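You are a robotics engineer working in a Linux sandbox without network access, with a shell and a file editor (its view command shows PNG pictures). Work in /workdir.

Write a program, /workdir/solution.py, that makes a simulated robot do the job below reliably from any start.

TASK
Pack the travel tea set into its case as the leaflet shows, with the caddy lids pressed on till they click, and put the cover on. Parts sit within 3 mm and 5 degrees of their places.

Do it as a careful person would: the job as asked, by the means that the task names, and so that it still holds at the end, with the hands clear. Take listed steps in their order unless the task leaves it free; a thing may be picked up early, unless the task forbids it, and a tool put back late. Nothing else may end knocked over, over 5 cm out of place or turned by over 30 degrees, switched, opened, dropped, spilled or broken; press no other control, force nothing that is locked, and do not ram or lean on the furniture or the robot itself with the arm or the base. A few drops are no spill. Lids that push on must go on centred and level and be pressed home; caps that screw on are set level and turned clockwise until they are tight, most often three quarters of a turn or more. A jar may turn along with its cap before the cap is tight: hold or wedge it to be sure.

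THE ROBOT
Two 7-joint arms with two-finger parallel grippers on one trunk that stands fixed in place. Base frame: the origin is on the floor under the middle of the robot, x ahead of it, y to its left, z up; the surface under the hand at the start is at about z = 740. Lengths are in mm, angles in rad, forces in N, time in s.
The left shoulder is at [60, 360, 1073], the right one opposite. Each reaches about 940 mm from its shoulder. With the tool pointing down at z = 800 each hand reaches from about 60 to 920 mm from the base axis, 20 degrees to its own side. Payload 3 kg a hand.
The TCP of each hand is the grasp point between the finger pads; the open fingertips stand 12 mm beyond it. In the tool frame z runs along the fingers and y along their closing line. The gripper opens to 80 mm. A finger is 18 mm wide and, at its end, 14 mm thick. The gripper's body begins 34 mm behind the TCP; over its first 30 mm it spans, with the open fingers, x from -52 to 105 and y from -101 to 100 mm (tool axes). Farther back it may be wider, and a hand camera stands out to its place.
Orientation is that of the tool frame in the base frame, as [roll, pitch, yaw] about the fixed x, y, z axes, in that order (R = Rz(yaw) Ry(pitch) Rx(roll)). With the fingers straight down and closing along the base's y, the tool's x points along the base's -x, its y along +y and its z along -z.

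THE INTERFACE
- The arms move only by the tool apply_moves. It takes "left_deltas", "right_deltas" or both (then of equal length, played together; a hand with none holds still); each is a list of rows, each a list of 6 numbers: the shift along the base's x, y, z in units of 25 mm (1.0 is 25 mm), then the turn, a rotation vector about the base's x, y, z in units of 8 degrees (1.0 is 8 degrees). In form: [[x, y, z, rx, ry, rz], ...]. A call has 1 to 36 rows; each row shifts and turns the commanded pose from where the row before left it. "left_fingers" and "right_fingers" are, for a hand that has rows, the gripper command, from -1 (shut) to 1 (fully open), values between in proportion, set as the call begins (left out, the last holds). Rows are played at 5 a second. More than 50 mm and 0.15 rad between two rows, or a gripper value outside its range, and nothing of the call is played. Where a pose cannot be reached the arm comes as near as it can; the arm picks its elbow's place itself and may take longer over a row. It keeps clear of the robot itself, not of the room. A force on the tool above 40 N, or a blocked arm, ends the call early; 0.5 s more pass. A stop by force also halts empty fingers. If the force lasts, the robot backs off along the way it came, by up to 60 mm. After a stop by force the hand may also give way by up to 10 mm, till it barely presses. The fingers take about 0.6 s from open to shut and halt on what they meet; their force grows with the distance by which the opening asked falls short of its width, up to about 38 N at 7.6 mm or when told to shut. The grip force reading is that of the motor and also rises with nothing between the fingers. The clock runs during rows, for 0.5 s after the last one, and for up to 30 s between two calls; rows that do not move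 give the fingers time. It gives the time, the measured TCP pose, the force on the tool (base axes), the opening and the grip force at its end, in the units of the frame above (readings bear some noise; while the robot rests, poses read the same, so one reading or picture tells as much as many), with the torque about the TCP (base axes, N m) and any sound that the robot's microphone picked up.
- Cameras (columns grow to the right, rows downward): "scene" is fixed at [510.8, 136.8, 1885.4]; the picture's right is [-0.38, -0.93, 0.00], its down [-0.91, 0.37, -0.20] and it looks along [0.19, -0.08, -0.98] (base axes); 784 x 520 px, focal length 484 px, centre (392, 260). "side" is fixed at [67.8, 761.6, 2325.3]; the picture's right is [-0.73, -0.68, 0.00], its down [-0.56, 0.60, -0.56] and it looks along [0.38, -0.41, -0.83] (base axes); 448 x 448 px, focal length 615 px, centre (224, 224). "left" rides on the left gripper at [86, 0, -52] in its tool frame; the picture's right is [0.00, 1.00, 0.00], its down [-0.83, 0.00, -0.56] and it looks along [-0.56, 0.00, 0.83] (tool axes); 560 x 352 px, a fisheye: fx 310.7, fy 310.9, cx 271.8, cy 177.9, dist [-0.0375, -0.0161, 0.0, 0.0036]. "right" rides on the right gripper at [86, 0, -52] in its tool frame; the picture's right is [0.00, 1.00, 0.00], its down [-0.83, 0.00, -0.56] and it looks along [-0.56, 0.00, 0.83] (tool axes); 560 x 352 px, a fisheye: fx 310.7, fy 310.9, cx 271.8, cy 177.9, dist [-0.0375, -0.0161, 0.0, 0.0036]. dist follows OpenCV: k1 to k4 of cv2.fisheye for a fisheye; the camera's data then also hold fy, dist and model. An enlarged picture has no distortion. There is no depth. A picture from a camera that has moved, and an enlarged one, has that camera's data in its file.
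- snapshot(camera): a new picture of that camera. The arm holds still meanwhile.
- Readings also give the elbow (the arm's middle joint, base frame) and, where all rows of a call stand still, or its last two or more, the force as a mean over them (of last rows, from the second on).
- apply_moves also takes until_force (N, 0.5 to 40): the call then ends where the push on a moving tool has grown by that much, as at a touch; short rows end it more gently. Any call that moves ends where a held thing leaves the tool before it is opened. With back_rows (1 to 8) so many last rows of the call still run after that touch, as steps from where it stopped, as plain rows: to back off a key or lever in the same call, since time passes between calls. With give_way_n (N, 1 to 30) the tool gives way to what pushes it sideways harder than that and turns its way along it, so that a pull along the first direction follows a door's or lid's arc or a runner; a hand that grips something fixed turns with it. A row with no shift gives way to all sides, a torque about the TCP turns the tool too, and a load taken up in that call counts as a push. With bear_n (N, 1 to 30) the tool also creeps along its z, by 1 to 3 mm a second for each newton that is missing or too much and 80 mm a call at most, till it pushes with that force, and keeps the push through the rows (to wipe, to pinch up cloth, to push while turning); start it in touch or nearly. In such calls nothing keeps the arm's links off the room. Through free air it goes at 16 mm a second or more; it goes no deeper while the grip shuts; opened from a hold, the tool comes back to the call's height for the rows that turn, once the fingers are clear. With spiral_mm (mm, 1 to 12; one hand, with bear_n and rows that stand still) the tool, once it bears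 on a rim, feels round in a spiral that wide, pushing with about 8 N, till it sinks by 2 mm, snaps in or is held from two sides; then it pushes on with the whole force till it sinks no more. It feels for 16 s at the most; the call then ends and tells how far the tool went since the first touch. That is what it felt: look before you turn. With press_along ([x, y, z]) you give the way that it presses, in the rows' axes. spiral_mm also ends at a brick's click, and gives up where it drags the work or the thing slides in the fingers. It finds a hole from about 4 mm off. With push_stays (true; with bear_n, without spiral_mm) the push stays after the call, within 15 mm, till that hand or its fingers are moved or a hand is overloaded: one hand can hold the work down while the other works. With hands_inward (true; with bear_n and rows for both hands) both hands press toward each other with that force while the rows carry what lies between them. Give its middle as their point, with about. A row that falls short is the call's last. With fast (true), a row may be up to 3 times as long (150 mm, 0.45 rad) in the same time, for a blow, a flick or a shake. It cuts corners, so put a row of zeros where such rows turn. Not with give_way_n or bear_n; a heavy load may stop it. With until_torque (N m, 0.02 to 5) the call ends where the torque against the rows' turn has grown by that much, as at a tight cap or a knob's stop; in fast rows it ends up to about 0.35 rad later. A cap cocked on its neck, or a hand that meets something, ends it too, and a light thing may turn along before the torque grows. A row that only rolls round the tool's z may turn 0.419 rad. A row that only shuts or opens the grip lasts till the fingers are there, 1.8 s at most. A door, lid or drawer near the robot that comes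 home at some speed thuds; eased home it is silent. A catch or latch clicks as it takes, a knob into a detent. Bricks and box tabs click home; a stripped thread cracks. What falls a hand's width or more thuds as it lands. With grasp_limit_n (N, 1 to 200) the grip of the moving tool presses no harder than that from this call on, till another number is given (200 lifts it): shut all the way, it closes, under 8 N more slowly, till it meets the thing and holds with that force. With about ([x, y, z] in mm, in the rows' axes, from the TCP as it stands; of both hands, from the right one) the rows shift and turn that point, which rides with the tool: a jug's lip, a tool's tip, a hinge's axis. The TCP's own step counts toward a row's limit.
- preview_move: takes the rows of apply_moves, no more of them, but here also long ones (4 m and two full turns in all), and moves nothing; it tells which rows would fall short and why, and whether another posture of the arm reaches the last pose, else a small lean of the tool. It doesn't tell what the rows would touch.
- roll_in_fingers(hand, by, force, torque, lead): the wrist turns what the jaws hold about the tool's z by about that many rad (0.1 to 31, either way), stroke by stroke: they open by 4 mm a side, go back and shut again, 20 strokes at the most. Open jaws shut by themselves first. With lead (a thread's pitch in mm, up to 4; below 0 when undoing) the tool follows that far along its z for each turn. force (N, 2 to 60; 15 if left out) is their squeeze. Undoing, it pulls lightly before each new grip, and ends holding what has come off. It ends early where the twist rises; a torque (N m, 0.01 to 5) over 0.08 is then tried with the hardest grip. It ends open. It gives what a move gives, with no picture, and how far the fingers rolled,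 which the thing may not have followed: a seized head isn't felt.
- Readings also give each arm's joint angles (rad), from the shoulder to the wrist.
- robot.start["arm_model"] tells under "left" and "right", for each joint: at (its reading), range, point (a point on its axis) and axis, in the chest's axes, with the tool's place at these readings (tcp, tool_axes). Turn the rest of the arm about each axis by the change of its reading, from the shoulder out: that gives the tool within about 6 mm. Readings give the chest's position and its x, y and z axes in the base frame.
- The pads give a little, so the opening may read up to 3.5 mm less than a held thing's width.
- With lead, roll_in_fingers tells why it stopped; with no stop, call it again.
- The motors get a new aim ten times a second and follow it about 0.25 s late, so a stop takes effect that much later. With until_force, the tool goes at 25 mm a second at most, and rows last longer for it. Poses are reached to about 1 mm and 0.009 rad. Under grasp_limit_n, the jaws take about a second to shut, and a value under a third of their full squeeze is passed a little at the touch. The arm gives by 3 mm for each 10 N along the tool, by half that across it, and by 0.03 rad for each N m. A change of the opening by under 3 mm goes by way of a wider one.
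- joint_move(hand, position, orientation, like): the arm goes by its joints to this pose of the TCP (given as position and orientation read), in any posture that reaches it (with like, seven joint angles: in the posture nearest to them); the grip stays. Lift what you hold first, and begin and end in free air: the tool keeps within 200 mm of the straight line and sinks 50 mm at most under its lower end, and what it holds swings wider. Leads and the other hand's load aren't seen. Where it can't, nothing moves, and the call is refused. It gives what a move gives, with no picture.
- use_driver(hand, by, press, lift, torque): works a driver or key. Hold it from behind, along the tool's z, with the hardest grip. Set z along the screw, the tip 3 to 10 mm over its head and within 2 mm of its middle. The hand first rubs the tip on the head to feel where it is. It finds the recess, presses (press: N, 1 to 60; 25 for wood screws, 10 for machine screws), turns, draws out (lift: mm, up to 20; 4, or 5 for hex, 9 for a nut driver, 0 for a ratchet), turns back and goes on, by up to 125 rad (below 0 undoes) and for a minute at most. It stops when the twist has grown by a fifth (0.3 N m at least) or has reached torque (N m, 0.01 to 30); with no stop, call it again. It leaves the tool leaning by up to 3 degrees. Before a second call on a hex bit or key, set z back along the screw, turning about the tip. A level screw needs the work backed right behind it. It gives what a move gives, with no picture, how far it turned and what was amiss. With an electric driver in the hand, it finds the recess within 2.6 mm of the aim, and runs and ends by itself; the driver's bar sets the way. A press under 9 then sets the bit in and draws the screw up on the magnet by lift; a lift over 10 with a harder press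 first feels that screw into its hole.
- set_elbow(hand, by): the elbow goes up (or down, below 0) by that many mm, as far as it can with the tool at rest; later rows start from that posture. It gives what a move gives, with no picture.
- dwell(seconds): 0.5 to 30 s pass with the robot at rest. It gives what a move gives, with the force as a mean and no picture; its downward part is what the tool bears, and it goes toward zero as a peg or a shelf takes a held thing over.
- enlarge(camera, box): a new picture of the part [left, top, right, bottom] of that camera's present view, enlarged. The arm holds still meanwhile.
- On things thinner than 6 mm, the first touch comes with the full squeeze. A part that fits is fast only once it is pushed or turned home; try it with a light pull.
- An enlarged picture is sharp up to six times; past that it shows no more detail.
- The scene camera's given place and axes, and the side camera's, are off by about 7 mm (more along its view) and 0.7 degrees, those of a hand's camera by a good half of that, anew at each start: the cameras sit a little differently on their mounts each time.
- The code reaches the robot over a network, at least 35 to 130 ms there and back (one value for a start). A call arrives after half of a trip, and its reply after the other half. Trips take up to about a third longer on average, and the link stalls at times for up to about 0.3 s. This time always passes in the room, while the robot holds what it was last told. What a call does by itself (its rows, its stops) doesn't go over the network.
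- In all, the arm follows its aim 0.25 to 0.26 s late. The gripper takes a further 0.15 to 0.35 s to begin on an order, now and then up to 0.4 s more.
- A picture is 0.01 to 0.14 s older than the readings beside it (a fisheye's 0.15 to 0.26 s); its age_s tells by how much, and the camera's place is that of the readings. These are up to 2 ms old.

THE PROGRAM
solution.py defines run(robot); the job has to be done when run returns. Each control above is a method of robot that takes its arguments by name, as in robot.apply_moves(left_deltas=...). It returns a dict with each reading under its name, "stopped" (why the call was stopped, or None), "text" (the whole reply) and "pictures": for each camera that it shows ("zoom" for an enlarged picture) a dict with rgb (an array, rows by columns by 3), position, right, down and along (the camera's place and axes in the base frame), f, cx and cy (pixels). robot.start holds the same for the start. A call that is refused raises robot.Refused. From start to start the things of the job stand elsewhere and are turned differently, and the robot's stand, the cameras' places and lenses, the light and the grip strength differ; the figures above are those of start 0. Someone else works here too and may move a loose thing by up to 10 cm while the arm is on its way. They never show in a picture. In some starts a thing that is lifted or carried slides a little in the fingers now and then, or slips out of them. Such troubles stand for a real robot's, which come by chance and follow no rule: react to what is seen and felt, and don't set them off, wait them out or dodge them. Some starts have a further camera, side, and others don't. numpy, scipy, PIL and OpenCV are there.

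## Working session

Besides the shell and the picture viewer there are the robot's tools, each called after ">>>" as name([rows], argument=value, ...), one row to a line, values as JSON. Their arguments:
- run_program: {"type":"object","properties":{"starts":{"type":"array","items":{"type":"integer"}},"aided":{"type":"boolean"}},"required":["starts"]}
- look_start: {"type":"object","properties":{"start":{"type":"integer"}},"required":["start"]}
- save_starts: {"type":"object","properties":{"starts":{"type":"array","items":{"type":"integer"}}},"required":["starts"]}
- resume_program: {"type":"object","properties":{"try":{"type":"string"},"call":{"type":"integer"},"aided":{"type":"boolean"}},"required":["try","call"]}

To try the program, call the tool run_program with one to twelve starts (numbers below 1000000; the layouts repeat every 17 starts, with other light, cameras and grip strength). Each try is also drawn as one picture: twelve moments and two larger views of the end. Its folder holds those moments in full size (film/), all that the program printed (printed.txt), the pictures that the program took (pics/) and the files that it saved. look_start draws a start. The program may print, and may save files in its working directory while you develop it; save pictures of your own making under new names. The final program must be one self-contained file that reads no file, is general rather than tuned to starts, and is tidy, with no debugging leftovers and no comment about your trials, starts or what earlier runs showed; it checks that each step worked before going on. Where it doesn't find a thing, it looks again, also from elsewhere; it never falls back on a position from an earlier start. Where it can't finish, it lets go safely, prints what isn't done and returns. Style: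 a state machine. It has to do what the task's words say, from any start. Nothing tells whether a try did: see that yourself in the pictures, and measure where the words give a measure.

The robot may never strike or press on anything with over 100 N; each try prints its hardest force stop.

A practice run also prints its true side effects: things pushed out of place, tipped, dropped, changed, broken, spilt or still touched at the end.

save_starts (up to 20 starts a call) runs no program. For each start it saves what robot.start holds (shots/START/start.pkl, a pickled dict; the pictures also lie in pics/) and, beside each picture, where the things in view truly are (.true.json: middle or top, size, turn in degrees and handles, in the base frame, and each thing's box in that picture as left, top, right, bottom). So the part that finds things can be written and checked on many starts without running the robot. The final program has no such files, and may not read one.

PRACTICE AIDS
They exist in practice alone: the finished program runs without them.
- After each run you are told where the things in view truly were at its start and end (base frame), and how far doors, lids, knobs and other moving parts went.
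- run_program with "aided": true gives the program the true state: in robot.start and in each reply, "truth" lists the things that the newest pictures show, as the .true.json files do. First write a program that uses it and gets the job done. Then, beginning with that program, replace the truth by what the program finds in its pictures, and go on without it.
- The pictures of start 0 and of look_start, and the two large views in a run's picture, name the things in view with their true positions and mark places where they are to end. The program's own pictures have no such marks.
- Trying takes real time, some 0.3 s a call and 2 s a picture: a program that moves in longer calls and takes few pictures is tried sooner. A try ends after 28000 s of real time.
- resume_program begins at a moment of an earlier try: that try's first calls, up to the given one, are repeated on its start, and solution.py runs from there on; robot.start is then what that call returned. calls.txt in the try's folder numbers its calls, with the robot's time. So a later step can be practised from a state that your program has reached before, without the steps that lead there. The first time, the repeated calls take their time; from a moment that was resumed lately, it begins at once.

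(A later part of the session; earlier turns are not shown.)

View /workdir/tmp/a.png

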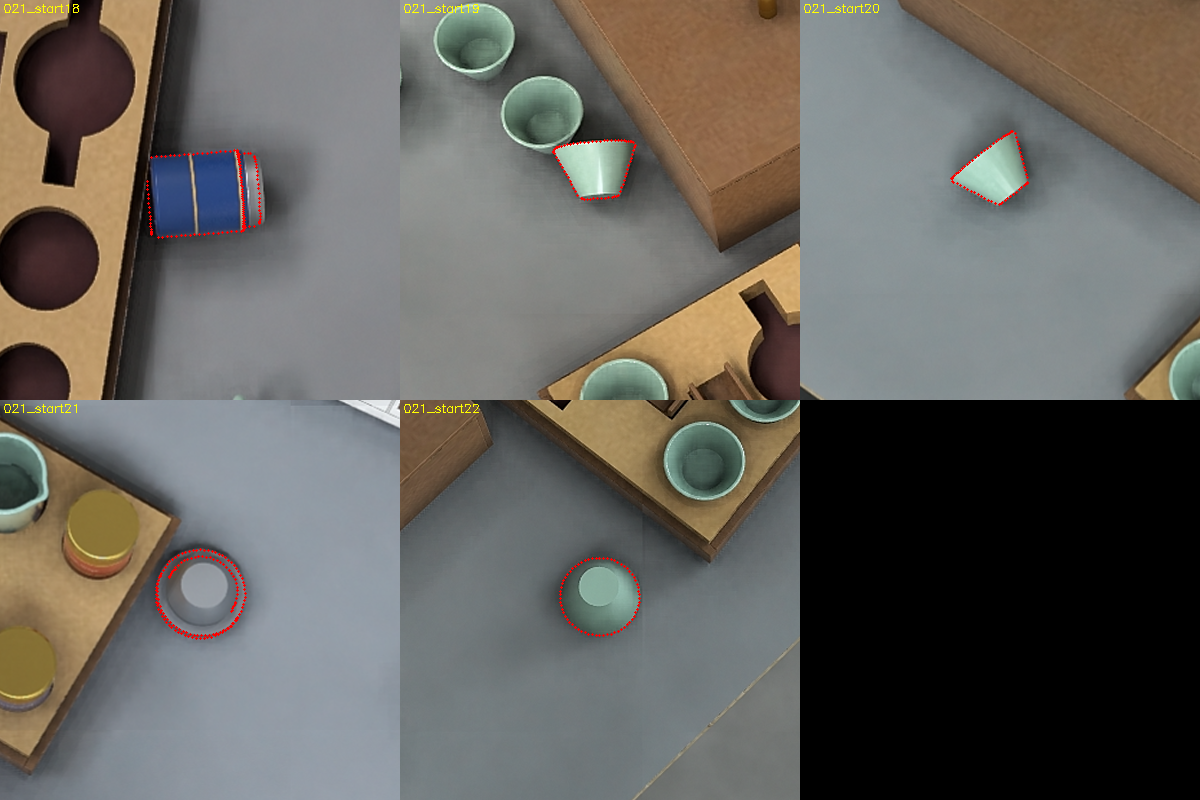

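```bash
cd /workdir && grep -hE 'STOP' runs/0{1,2}*/log.txt | grep -oE 'STOP .*' | sed -E 's/[0-9]+/N/g' | cut -c1-80 | sort | uniq -c | sort -rn | head; for f in $(grep -lE 'STOP.*(left the|slip|leaves|lost)' runs/0*/log.txt); do echo "== $f"; grep -nE -B12 -A14 'STOP.*(left the|slip|leaves|lost)' $f | grep -E 'STOP.*(left the|slip|leaves|lost)|TRUTH|##|  plan' | cut -c1-210; done | head -150
```

```text
     77 STOP row N (right hand): the force on the tool changed by as much as w 
     77 STOP row N (left hand): the force on the tool changed by as much as wa 
     45 STOP row N (left hand): the force on the tool changed by as much as w 
     16 STOP row N (right hand): the force on the tool changed by as much as w ['heard: 
     15 STOP row N (right hand): the held thing left the tool; the commanded p 
      9 STOP row N (right hand): it sank and bears again, or is held from two  
      3 STOP row N (right hand): the held thing left the tool; the commanded  
      3 STOP row N (right hand): it sank and bears again, or is held from two  ['heard: 
      3 STOP row N (left hand): the held thing left the tool; the commanded po 
      3 STOP row N (left hand): it sank and bears again, or is held from two s 
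== runs/018_start17/log.txt
389-  plan right teapot at[ 946.  -303.8  740.3] to[ 860.  -335.   740.3] cost12.7 TUG grasp[-1.3 -1.3 59. ] open78.0 cpu17.2
399-## grasp: the fingers closed to 48 mm on the teapot
401:  c274 t514.3 r n5 d[ 0.  0. 60.] -> [ 944.2 -303.9  813.7] ytl[178.2  38.4   0.2] F[-1.   0.1  0.9] w0.0 g20.6  STOP row 3 (right hand): the held thing left the tool; the commanded p 
402-## recover: the right arm stopped in row 3 (right hand): the held thing left the tool; the commanded pose is now the measured one
411-  plan right teapot at[ 946.6 -303.6  740.3] to[ 860.  -335.   740.3] cost12.6 TUG grasp[-1.3 -1.3 59. ] open78.0 cpu20.7
421-## grasp: the fingers closed to 48 mm on the teapot
423:  c295 t574.4 r n5 d[ 0.  0. 60.] -> [ 945.5 -303.3  817.7] ytl[178.1  38.    0.3] F[-0.3  0.   1.6] w0.3 g20.4  STOP row 3 (right hand): the held thing left the tool; the commanded p 
424-## recover: the right arm stopped in row 3 (right hand): the held thing left the tool; the commanded pose is now the measured one
433-  plan right teapot at[ 947.1 -304.   740.3] to[ 860.  -335.   740.3] cost12.7 TUG grasp[-1.3 -1.3 59. ] open78.0 cpu22.8
446:  c318 t637.3 r n21 d[-87.7 -28.7  -2.7] -> [ 942.7 -306.1  805. ] ytl[175.5  38.5  -0.1] F[-0.1  0.2 -0.2] w0.0 g20.9 {'until_force': 12.0} STOP row 3 (right hand): the held thing left the tool; the comman
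449-## tug: the teapot did not slide freely
== runs/018_start19/log.txt
23-  plan right scoop at[ 705.7 -459.   740.3] to[764.7 -22.  769.3] cost0.7 LIFT grasp[ 0.  0. 23.] open42.0 cpu0.3
34:  c44 t115.1 r n24 d[ 59.5 438.3  50. ] -> [765.1 -21.7 813.1] ytl[92.  -0.2  0. ] F[-0.1  0.1 -0.5] w0.0 g23.7  STOP row 24 (right hand): the held thing left the tool; the commanded  
35-## carry: the right arm stopped in row 24 (right hand): the held thing left the tool; the commanded pose is now the measured one
48-## choose: no way to take the scoop
78-  plan right teapot at[ 938.8 -233.4  740.3] to[ 885.  -285.   740.3] cost9.7 TUG grasp[-0.5 -1.8 59. ] open78.0 cpu5.9
87:  c105 t276.4 r n6 d[0. 0. 0.] -> [ 935.7 -232.3  796.8] ytl[178.3  37.8   0.2] F[-1.1  0.4 -0.4] w0.0 g23.4 {'grasp_limit_n': 30.0, 'right_fingers': -1.0} STOP row 2 (right hand): the held thing left the to
88-## grasp: the fingers closed to 0 mm on the teapot
100-## choose: no way to take the scoop
== runs/018_start22/log.txt
373-## pitcher [-1.2  1.2  0. ] 0.0 1.1 0.88
375-  plan right teapot at[ 950.4 -256.5  740.2] to[ 885.  -285.   740.2] cost12.1 TUG grasp[-1.5 -5.6 59. ] open78.0 cpu11.5
384:  c254 t498.9 r n6 d[0. 0. 0.] -> [ 944.5 -257.5  799.7] ytl[182.9  38.   -0.3] F[ 0.7 -0.2  2. ] w16.6 g0.2 {'grasp_limit_n': 30.0, 'right_fingers': -1.0} STOP row 3 (right hand): the held thing left the t
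385-## grasp: the fingers closed to 17 mm on the teapot
394-  plan right infuser at[ 944.7 -415.4  740.2] to[ 810.  -385.   740.2] cost8.0 LIFT grasp[-1.8  0.2 50.5] open62.2 cpu20.2
== runs/018_start29/log.txt
418-  TRUTH new place small teapot [ 948. -323.  765.]
427:  c295 t575.4 r n6 d[0. 0. 0.] -> [ 947.7 -322.8  805.1] ytl[174.9  38.    0.5] F[0.5 0.5 0.8] w5.6 g0.5 {'grasp_limit_n': 30.0, 'right_fingers': -1.0} STOP row 4 (right hand): the held thing left the tool;
428-## grasp: the fingers closed to 6 mm on the teapot
440-  plan right teapot at[ 956.2 -331.   740. ] to[ 885. -335.  740.] cost11.4 TUG grasp[-2.9 -5.1 59. ] open78.0 cpu14.0
448-  TRUTH new place small teapot [ 956. -331.  765.]
457:  c316 t632.2 r n6 d[0. 0. 0.] -> [ 950.  -330.6  801.9] ytl[178.8  38.    0.6] F[ 0.   1.  -0.5] w10.2 g0.3 {'grasp_limit_n': 30.0, 'right_fingers': -1.0} STOP row 4 (right hand): the held thing left the t
458-## grasp: the fingers closed to 10 mm on the teapot
470-  plan right teapot at[ 963.9 -350.2  740. ] to[ 860. -360.  740.] cost13.1 TUG grasp[-6.  -7.8 59. ] open78.0 cpu22.9
491:  c339 t698.0 r n6 d[0. 0. 0.] -> [ 954.2 -348.2  801.8] ytl[176.8  38.6  -0.1] F[0.4 1.1 0.8] w0.1 g26.7 {'grasp_limit_n': 30.0, 'right_fingers': -1.0} STOP row 1 (right hand): the held thing left the tool
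492-## grasp: the fingers closed to 0 mm on the teapot
504-  plan right infuser at[ 905.8 -449.5  740. ] to[ 760. -410.  740.] cost3.7 LIFT grasp[-1.   0.  49.9] open62.2 cpu21.8
== runs/018_start31/log.txt
394-## pitcher [0.4 0.6 0. ] 0.0 1.8 0.8
396-  plan right teapot at[ 943.7 -284.1  740.2] to[ 910.  -285.   740.2] cost11.9 TUG grasp[ 0.5 -1.8 59. ] open78.0 cpu11.0
406:  c277 t548.4 r n6 d[0. 0. 0.] -> [ 940.9 -286.4  797.6] ytl[184.8  37.9  -0.2] F[-0.7 -0.3  0.4] w20.0 g0.0 {'grasp_limit_n': 30.0, 'right_fingers': -1.0} STOP row 1 (right hand): the held thing left the t
407-## grasp: the fingers closed to 20 mm on the teapot
416-  plan right teapot lid at[ 852.3 -242.3  740.2] to[ 760.  -335.   740.2] cost1.2 LIFT grasp[-0.4  0.  29.6] open28.0 cpu21.9
== runs/018_start32/log.txt
163-  plan left cup at[744.8 316.9 740.2] to[733.  -28.1 767.2] cost1.3 LIFT grasp[ 0.  0. 37.] open67.0 cpu1.8
174:  c131 t277.0 l n21 d[ -11.8 -345.5   60.3] -> [741.7 270.5 849. ] ytl[-27.    0.    0.1] F[ 0.5 -1.  -0.4] w33.0 g0.0  STOP row 7 (left hand): the held thing left the tool; the commanded po 
175-## carry: the left arm stopped in row 7 (left hand): the held thing left the tool; the commanded pose is now the measured one
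185-  plan left cup at[752.2 334.1 740.2] to[733.7 -28.3 767.2] cost1.3 LIFT grasp[-0.4  0.2 38.1] open67.0 cpu1.9
281-  plan right red caddy at[ 729.6 -272.5  740.2] to[ 831.3 -169.5  758.2] cost0.4 LIFT grasp[-0.3 -0.3 43.1] open58.0 cpu1.3
292:  c213 t429.4 r n11 d[101.6 103.1  50.1] -> [ 815.3 -183.7  833.4] ytl[40.8 -7.7  0.3] F[ 0.   1.  -0.4] w20.1 g0.0  STOP row 10 (right hand): the held thing left the tool; the commanded  
293-## carry: the right arm stopped in row 10 (right hand): the held thing left the tool; the commanded pose is now the measured one
303-  plan right red caddy at[ 726.2 -250.4  740.2] to[ 831.3 -169.3  758.2] cost0.4 LIFT grasp[-0.3 -0.3 43.1] open58.0 cpu1.3
== runs/018_start33/log.txt
419-  plan right teapot at[ 932.1 -303.3  740.4] to[ 860.  -310.   740.4] cost10.0 TUG grasp[-0.5 -1.2 58.7] open78.0 cpu18.1
424-  TRUTH new place small teapot [ 931. -303.  765.]
428:  c303 t603.2 r n6 d[0. 0. 0.] -> [ 931.6 -305.   804.1] ytl[  4.4 -25.9   0.1] F[0.8 1.1 0. ] w0.1 g23.2 {'grasp_limit_n': 30.0, 'right_fingers': -1.0} STOP row 4 (right hand): the held thing left the tool
429-## grasp: the fingers closed to 0 mm on the teapot
437-  plan right teapot at[ 932.5 -304.   740.4] to[ 860.  -310.   740.4] cost10.1 TUG grasp[-0.5 -1.2 58.7] open78.0 cpu18.4
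== runs/020_start1/log.txt
49-  plan right red caddy at[ 743.4 -265.1  740.2] to[ 791.3 -173.3  758.2] cost0.1 LIFT grasp[ 0.  0. 42.] open58.0 cpu0.9
58:  c63 t166.0 r n6 d[40.1 77.3 49.7] -> [ 781.3 -190.9  830.9] ytl[51.   0.1  0.3] F[-0.2  0.4  0.5] w0.3 g15.8  STOP row 6 (right hand): the held thing left the tool; the commanded p 
62-## carry: dropped on purpose
68-  TRUTH new place red tea caddy [ 739. -260.  769.]
69-## FELL red caddy {'name': 'red tea caddy', 'centre': [739.0, -260.0, 769.0], 'size': [44.0, 44.0, 59.0], 'yaw': -97.0, 'tilt': 0, 'foot_top_z': [740.0, 799.0]} in case frame [189.7  -2.2  28.8]
71-  plan right red caddy at[ 739.  -260.   740.2] to[ 791.3 -173.3  758.2] cost0.1 LIFT grasp[ 0.  0. 42.] open58.0 cpu1.1
83-  plan right red caddy at[ 766.1 -295.1  740.2] to[ 791.3 -173.3  758.2] cost0.1 LIFT grasp[ 0.  0. 42.] open58.0 cpu0.7
88-  TRUTH new place red tea caddy [ 766. -295.  769.]
93:  c84 t205.1 r n12 d[ 24.5 121.8  50. ] -> [ 777.7 -233.   842.8] ytl[41.   0.1 -0. ] F[-0.1  2.3 -0.5] w0.2 g15.4  STOP row 8 (right hand): the held thing left the tool; the commanded p 
94-## carry: the right arm stopped in row 8 (right hand): the held thing left the tool; the commanded pose is now the measured one
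104-  plan right red caddy at[ 766.1 -294.8  740.2] to[ 791.3 -173.3  758.2] cost0.1 LIFT grasp[ 0.  0. 42.] open58.0 cpu0.9
173-  plan right blue caddy at[ 725.  -327.   740.2] to[ 690.5 -172.6  758.2] cost0.2 LIFT grasp[ 0.  0. 42.] open58.0 cpu0.4
184:  c141 t295.2 r n11 d[-34.1 154.5  49.3] -> [ 710.1 -258.2  831.9] ytl[46.  -0.1  0.2] F[-0.3  2.8  0.1] w0.2 g14.2  STOP row 7 (right hand): the held thing left the tool; the commanded p 
185-## carry: the right arm stopped in row 7 (right hand): the held thing left the tool; the commanded pose is now the measured one
195-  plan right blue caddy at[ 726.7 -326.4  740.2] to[ 691.3 -173.3  758.2] cost0.2 LIFT grasp[ 0.  0. 42.] open58.0 cpu0.4
220-  plan right caddy lid at[ 630.1 -292.   740.2] to[ 690.9 -174.1  808.2] cost1.3 LIFT grasp[ 0.3  0.3 15.6] open60.0 cpu1.1
231:  c171 t345.8 r n12 d[ 59.8 117.6  90.4] -> [ 691.  -174.2  847.3] ytl[45.5  7.8  0.2] F[-0.5  0.1 -0.6] w4.2 g0.1  STOP row 12 (right hand): the held thing left the tool; the commanded  
232-## carry: the right arm stopped in row 12 (right hand): the held thing left the tool; the commanded pose is now the measured one
== runs/020_start4/log.txt
347-  plan right teapot at[ 860.2 -309.2  740.3] to[829.3  12.9 758.3] cost2.9 LIFT grasp[ 0.5 -0.9 36.9] open78.0 cpu0.5
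352-  TRUTH new place small teapot [ 860. -309.  765.]
357:  c295 t567.1 r n22 d[-31.1 322.4  44.7] -> [ 858.2 -288.3  863.1] ytl[ 46.  -19.6   0. ] F[0.1 0.6 0.1] w0.0 g24.2  STOP row 7 (right hand): the held thing left the tool; the commanded p 
358-## carry: the right arm stopped in row 7 (right hand): the held thing left the tool; the commanded pose is now the measured one
368-  plan right teapot at[ 860.5 -308.5  740.3] to[829.1  13.1 758.3] cost2.8 LIFT grasp[ 0.6 -0.8 36.9] open78.0 cpu0.6
== runs/020_start7/log.txt
161-  plan left cup at[770.1 241.4 740.4] to[722.1 -19.2 767.4] cost1.4 LIFT grasp[-0.4  0.1 38.1] open67.0 cpu0.4
173:  c150 t284.5 l n17 d[ -48.2 -261.4   61. ] -> [760.2 185.8 839.9] ytl[-19.8  -7.7   0.1] F[-0.6 -1.  -0.4] w23.5 g0.0  STOP row 8 (left hand): the held thing left the tool; the commanded po 
174-## carry: the left arm stopped in row 8 (left hand): the held thing left the tool; the commanded pose is now the measured one
184-  plan left cup at[775.1 261.1 740.4] to[722.  -20.1 767.4] cost1.5 LIFT grasp[-0.4  0.1 38.1] open67.0 cpu0.2
== runs/021_start17/log.txt
339-  TRUTH new place red tea caddy [ 626. -111.  769.]
348:  c270 t530.7 r n4 d[17.3 -4.1 70.9] -> [ 642.4 -115.5  854.8] ytl[52.1 -7.9 -0.2] F[ 0.7 -0.1 -1.1] w3.6 g0.1  STOP row 4 (right hand): the held thing left the tool; the commanded p 
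352-## carry: dropped on purpose
== runs/021_start19/log.txt
141-  plan left cup at[761.8 174.2 740.3] to[715.  -87.1 758.3] cost1.8 LIFT grasp[-0.4  0.1 36.1] open67.0 cpu0.4
153:  c127 t255.7 l n19 d[ -44.8 -261.    61.8] -> [752.3 127.7 838.8] ytl[-32.2  -8.    0.5] F[-0.3 -1.3 -0.3] w34.7 g0.1  STOP row 8 (left hand): the held thing left the tool; the commanded po 
157-## carry: dropped on purpose
```

```bash
cd /workdir && sed -n 95,438p src/a_shapes.py
```

```text
def joined(pairs):
    return tuple(np.vstack(column) for column in zip(*pairs))


def circle(x, y, z, radius, spacing):
    angle = np.linspace(0, 2 * np.pi, max(12, round(2 * np.pi * radius / spacing)), endpoint=False)
    return radius * heading(angle) + (x, y, z), heading(angle + np.pi / 2)


def rectangle(x0, x1, y0, y1, z, spacing):
    return along([(x0, y0, z), (x1, y0, z), (x1, y1, z), (x0, y1, z), (x0, y0, z)], spacing)


# ---------------------------------------------------------------- solids
# A solid gives its signed distance, points on its skin, and the edges seen from an eye point.

class Section:
    """A polygon with a table of its signed distances."""
    CELL, MARGIN = 0.25, 6.0

    def __init__(self, corners):
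        self.corners = np.array(corners, float)
        self.low = self.corners.min(0) - self.MARGIN
        self.high = self.corners.max(0) + self.MARGIN
        columns, rows = np.rint((self.high - self.low) / self.CELL).astype(int) + 1
        mask = np.zeros((rows, columns), np.uint8)
        cv2.fillPoly(mask, [np.rint((self.corners - self.low) / self.CELL).astype(np.int32)], 1)
        outside, inside = (cv2.distanceTransform(m, cv2.DIST_L2, 5) for m in (1 - mask, mask))
        self.table = (outside - np.maximum(inside - 1, 0)) * self.CELL

    def distance(self, a, b):
        ca, cb = np.clip(a, self.low[0], self.high[0]), np.clip(b, self.low[1], self.high[1])
        rows = np.rint((cb - self.low[1]) / self.CELL).astype(int)
        columns = np.rint((ca - self.low[0]) / self.CELL).astype(int)
        return self.table[rows, columns] + np.maximum(abs(a - ca), abs(b - cb))


class Lathe:
    """A profile of (radius, height) turned about z; it starts and ends on the axis, from below."""

    def __init__(self, profile, creases):
        self.profile, self.creases = np.array(profile, float), creases
        self.section = Section(np.vstack([self.profile, self.profile[::-1] * (-1, 1)]))
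        self.normals = unit(np.diff(self.profile, axis=0))[:, ::-1] * (1, -1)

    def distance(self, points):
        return self.section.distance(np.hypot(points[..., 0], points[..., 1]), points[..., 2])

    def skin(self, spacing):
        rings = np.vstack([along(self.profile, spacing)[0], self.profile[1:-1]])
        return np.vstack([circle(0, 0, z, r, spacing)[0] for r, z in rings])

    def edges(self, eye):
        found = []
        for i, (r, z) in enumerate(self.profile[1:-1], 1):
            points, tangents = circle(0, 0, z, r, 2.5)
            sight = eye - points
            outward = (sight[:, :2] * points[:, :2]).sum(1) / r
            below, above = (nr * outward + nz * sight[:, 2] > 0 for nr, nz in self.normals[i - 1:i + 1])
            keep = (below != above) | (below & (i in self.creases))
            found.append((points[keep], tangents[keep]))
        for (r0, z0), (r1, z1), (nr, nz) in zip(self.profile, self.profile[1:], self.normals):
            cosine = (nr * r0 + nz * (z0 - eye[2])) / (nr * np.hypot(eye[0], eye[1]) + 1e-9)
            if abs(cosine) < 1 and abs(z1 - z0) > 2.5:
                for angle in np.arctan2(eye[1], eye[0]) + np.arccos(cosine) * np.array([-1, 1]):
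                    found.append(along([r0 * heading(angle) + UP * z0, r1 * heading(angle) + UP * z1], 2.5))
        return joined(found)


class LippedLathe(Lathe):
    """A lathe whose rim is drawn out to a pouring lip toward +x."""

    def _drawn_out(self, points, sign=1):
        angle = np.arctan2(points[..., 1], points[..., 0])
        share = np.clip(1 + (points[..., 2] - self.profile[:, 1].max()) / 18, 0, 1)
        return points + sign * (4.1 * share * np.exp(-(angle / 0.19) ** 2))[..., None] * heading(angle)

    def distance(self, points):
        return super().distance(self._drawn_out(points, -1))

    def skin(self, spacing):
        return self._drawn_out(super().skin(spacing))

    def edges(self, eye):
        points, tangents = super().edges(eye)
        return self._drawn_out(points), unit(self._drawn_out(points + 0.1 * tangents) - self._drawn_out(points))


class Tube:
    """A round bar along knots of (x, z, radius) in the plane y = 0."""

    def __init__(self, knots, has_mouth=False):
        self.knots, self.has_mouth = np.array([(x, 0, z, r) for x, z, r in knots], float), has_mouth

    def distance(self, points):
        nearest = np.inf
        for a, b in zip(self.knots, self.knots[1:]):
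            run = b[:3] - a[:3]
            share = np.clip((points - a[:3]) @ run / (run @ run), 0, 1)
            gap = norm(points - a[:3] - share[..., None] * run) - a[3] - share * (b[3] - a[3])
            nearest = np.minimum(nearest, gap)
        return nearest

    def skin(self, spacing):
        spine, tangents = along(self.knots, spacing)
        across = np.cross(unit(tangents[:, :3]), (0, 1, 0))
        angles = np.arange(0, 2 * np.pi, min(spacing / self.knots[:, 3].max(), 1.0))
        return np.vstack([spine[:, :3] + spine[:, 3:] * (np.cos(a) * across + (0, np.sin(a), 0)) for a in angles])

    def edges(self, eye):
        spine, tangents = along(self.knots, 2.0)
        middle, radius, tangents = spine[:, :3], spine[:, 3:], unit(tangents[:, :3])
        side = np.cross(tangents, unit(eye - middle))
        keep = norm(side) > 0.4
        flanks = [((middle + sign * radius * unit(side))[keep], tangents[keep]) for sign in (-1, 1)]
        axes = np.array([np.cross((0, 1, 0), tangents[-1]), (0, 1, 0), tangents[-1]])
        mouth, run = circle(0, 0, 0, radius[-1, 0], 2.0)
        return joined(flanks + [(self.knots[-1, :3] + mouth @ axes, run @ axes)] * self.has_mouth)


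class Bar:
    """A section of (y, z) drawn out along x."""

    def __init__(self, corners, half_length, creases):
        self.section, self.half = Section(corners), half_length
        self.ring = np.array(corners + corners[:1], float)
        lines = [along([(-half_length, *corners[i]), (half_length, *corners[i])], 5.0) for i in creases]
        ends = [along(np.c_[np.full(len(self.ring), x), self.ring], 2.0) for x in (-half_length, half_length)]
        self.lines = joined(lines + ends)

    def distance(self, points):
        return np.maximum(self.section.distance(points[..., 1], points[..., 2]), abs(points[..., 0]) - self.half)

    def skin(self, spacing):
        ring = np.vstack([along(self.ring, spacing)[0], self.ring])
        places = np.linspace(-self.half, self.half, round(2 * self.half / spacing) + 1)
        return np.vstack([np.c_[np.full(len(ring), x), ring] for x in places])

    def edges(self, eye):
        return self.lines


class Block:
    """A box between two corners, with the edges that are to be looked for."""

    def __init__(self, low, high, lines=(np.empty((0, 3)), np.empty((0, 3)))):
        self.low, self.high, self.lines = np.minimum(low, high), np.maximum(low, high), lines

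    def distance(self, points):
        return np.maximum(self.low - points, points - self.high).max(-1)

    def skin(self, spacing):
        ticks = [np.linspace(a, b, int(np.ceil((b - a) / spacing)) + 1) for a, b in zip(self.low, self.high)]
        faces = [[t[[0, -1]] if i == k else t for i, t in enumerate(ticks)] for k in range(3)]
        return np.vstack([np.stack(np.meshgrid(*face), -1).reshape(-1, 3) for face in faces])

    def edges(self, eye):
        return self.lines


class Hood(Block):
    """A box that is open below."""

    def skin(self, spacing):
        points = super().skin(spacing)
        return points[(points[:, 2] > self.low[2]) | (abs(points[:, :2]) == self.high[:2]).any(1)]


# ---------------------------------------------------------------- the tea set

CASE_TOP, CASE_RIM, POCKET_FLOOR, SLOT_FLOOR, COVER_TOP = 36.0, 26.0, 18.0, 29.0, 80.5
POCKETS = {"cup 1": (-98, -56, 22), "cup 2": (-32, -56, 22), "cup 3": (34, -56, 22),
           "blue": (103, -50, 23), "red": (103, 50, 23), "pitcher": (34, 50, 28), "teapot": (-66, 50, 33)}
SCOOP_SLOT, TEAPOT_SLOT = (-86, 26, -20, 10), (-126, -6, 41, 59)


def depth_in_pockets(points):
    """How far points of the case's frame lie inside the outline of a pocket (below 0: outside all)."""
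    x, y = points[..., 0], points[..., 1]
    depths = [r - np.hypot(x - px, y - py) for px, py, r in POCKETS.values()]
    depths += [np.minimum.reduce([x - x0, x1 - x, y - y0, y1 - y]) for x0, x1, y0, y1 in (SCOOP_SLOT, TEAPOT_SLOT)]
    return np.max(depths, 0)


class Insert(Block):
    """The case's cork insert with its pockets."""

    def __init__(self):
        outlines = [circle(x, y, CASE_TOP, r, 5.0) for x, y, r in POCKETS.values()]
        outlines += [rectangle(*box, CASE_TOP, 5.0) for box in (SCOOP_SLOT, TEAPOT_SLOT, (-135, 135, -90, 90))]
        points, tangents = joined(outlines)
        keep = depth_in_pockets(points) < 0.1
        super().__init__((-135, -90, POCKET_FLOOR), (135, 90, CASE_TOP), (points[keep], tangents[keep]))

    def distance(self, points):
        return np.maximum(super().distance(points), depth_in_pockets(points))

    def skin(self, spacing):
        points = super().skin(spacing)
        return points[depth_in_pockets(points) < 0]


@dataclass(eq=False)
class Kind:
    """A sort of thing. Its frame stands in the middle of its foot, z up."""
    name: str
    colour: str
    solids: list
    period: float = 0.0     # the turn about z after which it looks the same; 0 for a round thing
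    rims: tuple = ()        # (radius, height) of the circles that it shows from above
    width: float = 0.0      # between the pads
    grips: tuple = ()       # (height of the fingertips, offset of the pads from its axis, cost)
    mouth: tuple = ()       # (radius, height) of the opening by which it can be drawn along the table
    lying: float = 90.0     # its lean, in degrees, when it lies on its side
    spread: float = 5.0     # by how much the fingers open to leave it
    across: bool = False    # the pads must close along its y
    squeeze: float = 20.0
    hold: tuple = (0, 0, 0, 0)      # x, y, z and turn of the frame in which the grips are given

    def distance(self, points):
        return np.min([solid.distance(points) for solid in self.solids], 0)

    def edges(self, eye):
        return joined([solid.edges(eye) for solid in self.solids])

    @cached_property
    def body(self):
        """The kind without handle or spout."""
        return Kind(self.name, self.colour, self.solids[:1], self.period if self.period < 6 else 0.0)

    @cached_property
    def fine_skin(self):
        return np.vstack([solid.skin(1.3) for solid in self.solids])

    @cached_property
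    def skin(self):
        spacing = 4.0 if self.radius < 100 else 12.0
        return np.vstack([solid.skin(spacing) for solid in self.solids])

    @cached_property
    def radius(self):
        return max(norm(solid.skin(6.0)[:, :2]).max() for solid in self.solids)

    @cached_property
    def height(self):
        return max(solid.skin(6.0)[:, 2].max() for solid in self.solids)


def caddy(colour):
    body = Lathe([(0, 0), (20, 0), (22, 2), (22, 50), (20, 50), (20, 57.3), (18.4, 59), (0, 59)], (4,))
    return Kind(colour + " caddy", colour, [body], rims=((20, 57.3),), width=44,
                grips=((30, 0, 0), (37, 0, 1)))


CASE = Kind("case", "cork", [Insert(), Block((-141, -96, 0), (141, 96, POCKET_FLOOR))]
            + [Block((x, -96, 0), (x * 141 / 135, 96, CASE_RIM)) for x in (-135, 135)]
            + [Block((-141, y, 0), (141, y * 96 / 90, CASE_RIM)) for y in (-90, 90)], 2 * np.pi,
            width=25, grips=((24, 0, 0), (28, 0, 2)), spread=15.0, across=True, squeeze=30.0,
            hold=(1, -56, 0, np.pi / 2))
COVER = Kind("cover", "wood", [
    Hood((-141, -96, 0), (141, 96, COVER_TOP), joined(
        [rectangle(-141, 141, -96, 96, z, 7.0) for z in (0, COVER_TOP)]
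        + [along([(x, y, 0), (x, y, COVER_TOP)], 7.0) for x in (-141, 141) for y in (-96, 96)])),
    Tube([(-50, COVER_TOP, 6), (-50, 98, 6), (-46.5, 106.5, 6), (-38, 110, 6),
          (38, 110, 6), (46.5, 106.5, 6), (50, 98, 6), (50, COVER_TOP, 6)])],
    np.pi, width=12, grips=((101, 0, 0),), spread=20.0, across=True, squeeze=200.0)
SCOOP = Kind("scoop", "wood", [
    Bar([(-8.7, 0), (8.7, 0), (14, 5.4), (14, 17.8), (11, 17.8), (11, 7.7), (7.3, 3.4), (-7.3, 3.4), (-11, 7.7),
         (-11, 17.8), (-14, 17.8), (-14, 5.4)], 55, (2, 3, 4, 9, 10, 11))],
    np.pi, width=28, across=True,
    grips=((11, 0, 0), (12.5, 0, 1), (11, 12, 0.5), (11, 24, 1.2), (11, 34, 2.2), (11, 44, 4)))
CUP = Kind("cup", "green", [
    Lathe([(0, 0), (12.1, 0), (13.3, 1), (26.3, 30.9), (25.7, 32), (24.3, 32), (23.9, 31.1), (13.9, 9.3), (0, 9.3)],
          (7,))],
    rims=((26.3, 31.5),), width=53, grips=((23, 0, 0), (25, 0, 1)), lying=66.5)
BLUE_CADDY, RED_CADDY = caddy("blue"), caddy("red")
CADDY_LID = Kind("caddy lid", "gold", [
    Lathe([(0, 9.5), (20.3, 9.5), (20.3, 0), (23, 0), (23, 12.2), (21.5, 14.4), (0, 14.4)], (5,))],
    rims=((23, 12.2),), width=46, grips=((2.5, 0, 0), (4, 0, 1)), squeeze=30.0)
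PITCHER = Kind("pitcher", "green", [
    LippedLathe([(0, 0), (24, 0), (27, 2.8), (27, 57.1), (26.3, 58), (24.5, 58), (24, 57.1), (24, 5.2), (0, 5.2)],
                (7,))],
    2 * np.pi, rims=((27, 57.5), (24.3, 57.5)), width=54, grips=((30, 0, 0), (38, 0, 1)), mouth=(24.0, 57.5))
TEAPOT = Kind("teapot", "green", [
    Lathe([(0, 0), (22, 0), (31.7, 14.2), (31.7, 33.5), (24.2, 49.2), (22.7, 50.2), (21.4, 49.1), (29.5, 33),
           (29.5, 14), (21, 3), (0, 3)], (6,)),
    Tube([(-30, 36.5, 3.3), (-44, 39.3, 3.3), (-50.6, 37.8, 3.3), (-54.2, 31, 3.3), (-53.4, 23, 3.3),
          (-48.1, 17.2, 3.3), (-32, 14.7, 3.3)]),
    Tube([(32, 22.3, 6.4), (41.1, 25.8, 5.8), (44.7, 28.9, 5.5), (53.3, 46.8, 3.5)], True)],
    2 * np.pi, rims=((21.5, 49.2),), width=64, squeeze=30.0,
    grips=((22.5, 0, 0), (25, 0, 1), (22.5, 5, 1.5), (27, 0, 3), (13, 0, 0), (13, 6, 1)), mouth=(21.4, 49.1))
STRAINER = Kind("strainer", "steel", [
    Lathe([(0, 0), (14.5, 0), (23, 13), (23, 17.6), (28.7, 17.6), (28.7, 26.6), (21, 26.6), (21, 14), (13.4, 2.4),
           (0, 2.4)], (4, 5, 6, 8))],
    rims=((28.7, 26.6), (21, 26.6)), width=57.6, grips=((16, 0, 0), (19.5, 0, 1)), mouth=(21.0, 26.6))
INFUSER = Kind("infuser", "steel", [
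    Lathe([(0, 0), (16.5, 0), (20, 5), (20, 34.3), (24.1, 34.3), (24.1, 43.3), (17.8, 43.3), (17.8, 2), (0, 2)],
          (4, 5, 6))],
    rims=((24.1, 43.3), (17.8, 43.3)), width=48.2, grips=((35.5, 0, 0), (37, 0, 1)), mouth=(17.8, 43.3), lying=82.0)
TEAPOT_LID = Kind("teapot lid", "green", [
    Lathe([(0, 0), (15, 0), (16.5, 2), (16.5, 6), (24.3, 6), (24.3, 8.8), (6, 14.5), (7, 17), (7, 24.4), (5.8, 25.6),
           (0, 25.6)], ())],
    rims=((24.3, 7.5),), width=14, grips=((16.5, 0, 0), (18, 0, 1)))


@dataclass(eq=False)
class Thing:
    kind: Kind
    pose: np.ndarray
    match: float = 0.0      # the share of its edges that the last fit found
    edges_seen: int = 0     # how many points of its edges that fit had in view

    @property
    def position(self):
        return self.pose[:3, 3]

    @property
    def middle(self):
        return carry(self.pose, UP * self.kind.height / 2)

    @property
    def toppled(self):
        return lean_of(self.pose) > 25 * DEG

    def distance(self, points):
        return self.kind.distance(carry(inverse(self.pose), points))

    def skin(self):
        return carry(self.pose, self.kind.skin)


def fingers(opening):
    """Both fingers in the tool frame, each as a pad and two steps of its shank."""
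    half = opening / 2
    steps = ((9, 0, 14.5, 12, -6), (10, 0, 21, -6, -14), (11, 0, 26.5, -14, -34))
    return [Block((-x, side * (half + inner), z0), (x, side * (half + outer), z1))
            for side in (-1, 1) for x, inner, outer, z0, z1 in steps]


HAND_BODY = [Block((-19, -103, -34), (19, 103, -60)), Block((-26, -103, -60), (26, 103, -105)),
             Block((-52, -17, -43), (-27, 17, -86)), Block((26, -16, -70), (76, 16, -100)),
             Block((74, -16, -46), (109, 16, -85)), Block((-48, -48, -105), (48, 48, -200))]
```

```bash
cd /workdir && cp -r src src_021 && cat tmp/ed.py && sed -n 1,94p src/a_shapes.py
```

```text
def sub(f,*pairs):
    p=f'/workdir/src/{f}.py'; s=open(p).read()
    for a,b in zip(pairs[::2],pairs[1::2]):
        assert s.count(a)==1,(f,s.count(a),a)
        s=s.replace(a,b)
    open(p,'w').write(s)
"""Packs the travel tea set into its case in the leaflet's order and puts the cover on.

Lengths are in mm and angles in rad. A pose is a 4 x 4 matrix in the base frame.
Every thing has a 3-D model that is fitted to the edges in the pictures.
"""
from dataclasses import dataclass
from enum import Enum, auto
from functools import cached_property
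from itertools import islice

import cv2
import numpy as np
from scipy.optimize import least_squares, linear_sum_assignment
from scipy.spatial.transform import Rotation

DEG = np.pi / 180
UP = np.array([0.0, 0.0, 1.0])


# ---------------------------------------------------------------- poses

def rot(vector):
    return Rotation.from_rotvec(vector).as_matrix()


def rotvec(matrix):
    return Rotation.from_matrix(matrix).as_rotvec()


def make_pose(position=(0, 0, 0), matrix=np.eye(3)):
    pose = np.eye(4)
    pose[:3, :3], pose[:3, 3] = matrix, position
    return pose


def upright(x, y, z, yaw=0.0):
    return make_pose((x, y, z), rot(UP * yaw))


def shifted(pose, shift):
    return make_pose(pose[:3, 3] + shift, pose[:3, :3])


def nudged(pose, step):
    """The pose shifted by step[:3] and turned about its own origin by step[3:] (base axes)."""
    return make_pose(pose[:3, 3] + step[:3], rot(step[3:]) @ pose[:3, :3])


def difference(pose, origin):
    """The step that nudges origin onto pose."""
    return np.r_[pose[:3, 3] - origin[:3, 3], rotvec(pose[:3, :3] @ origin[:3, :3].T)]


def inverse(pose):
    return np.linalg.inv(pose)


def carry(pose, points):
    return points @ pose[:3, :3].T + pose[:3, 3]


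def norm(vectors):
    return np.linalg.norm(vectors, axis=-1)


def unit(vectors):
    return vectors / (norm(vectors)[..., None] + 1e-12)


def wrap(angle, period=2 * np.pi):
    return (angle + period / 2) % period - period / 2


def yaw_of(pose):
    return np.arctan2(pose[1, 0] - pose[0, 1], pose[0, 0] + pose[1, 1])


def lean_of(pose):
    return np.arccos(np.clip(pose[2, 2], -1, 1))


def heading(angle):
    return np.stack([np.cos(angle), np.sin(angle), np.zeros_like(angle)], -1)


def along(corners, spacing):
    """Evenly spread points on a polyline, with their tangents."""
    corners = np.asarray(corners, float)
    points, tangents = [], []
    for a, b in zip(corners[:-1], corners[1:]):
        count = max(1, round(norm(b - a) / spacing))
        points.append(a + (np.arange(count)[:, None] + 0.5) / count * (b - a))
        tangents.append(np.tile(unit(b - a), (count, 1)))
    return np.vstack(points), np.vstack(tangents)
```

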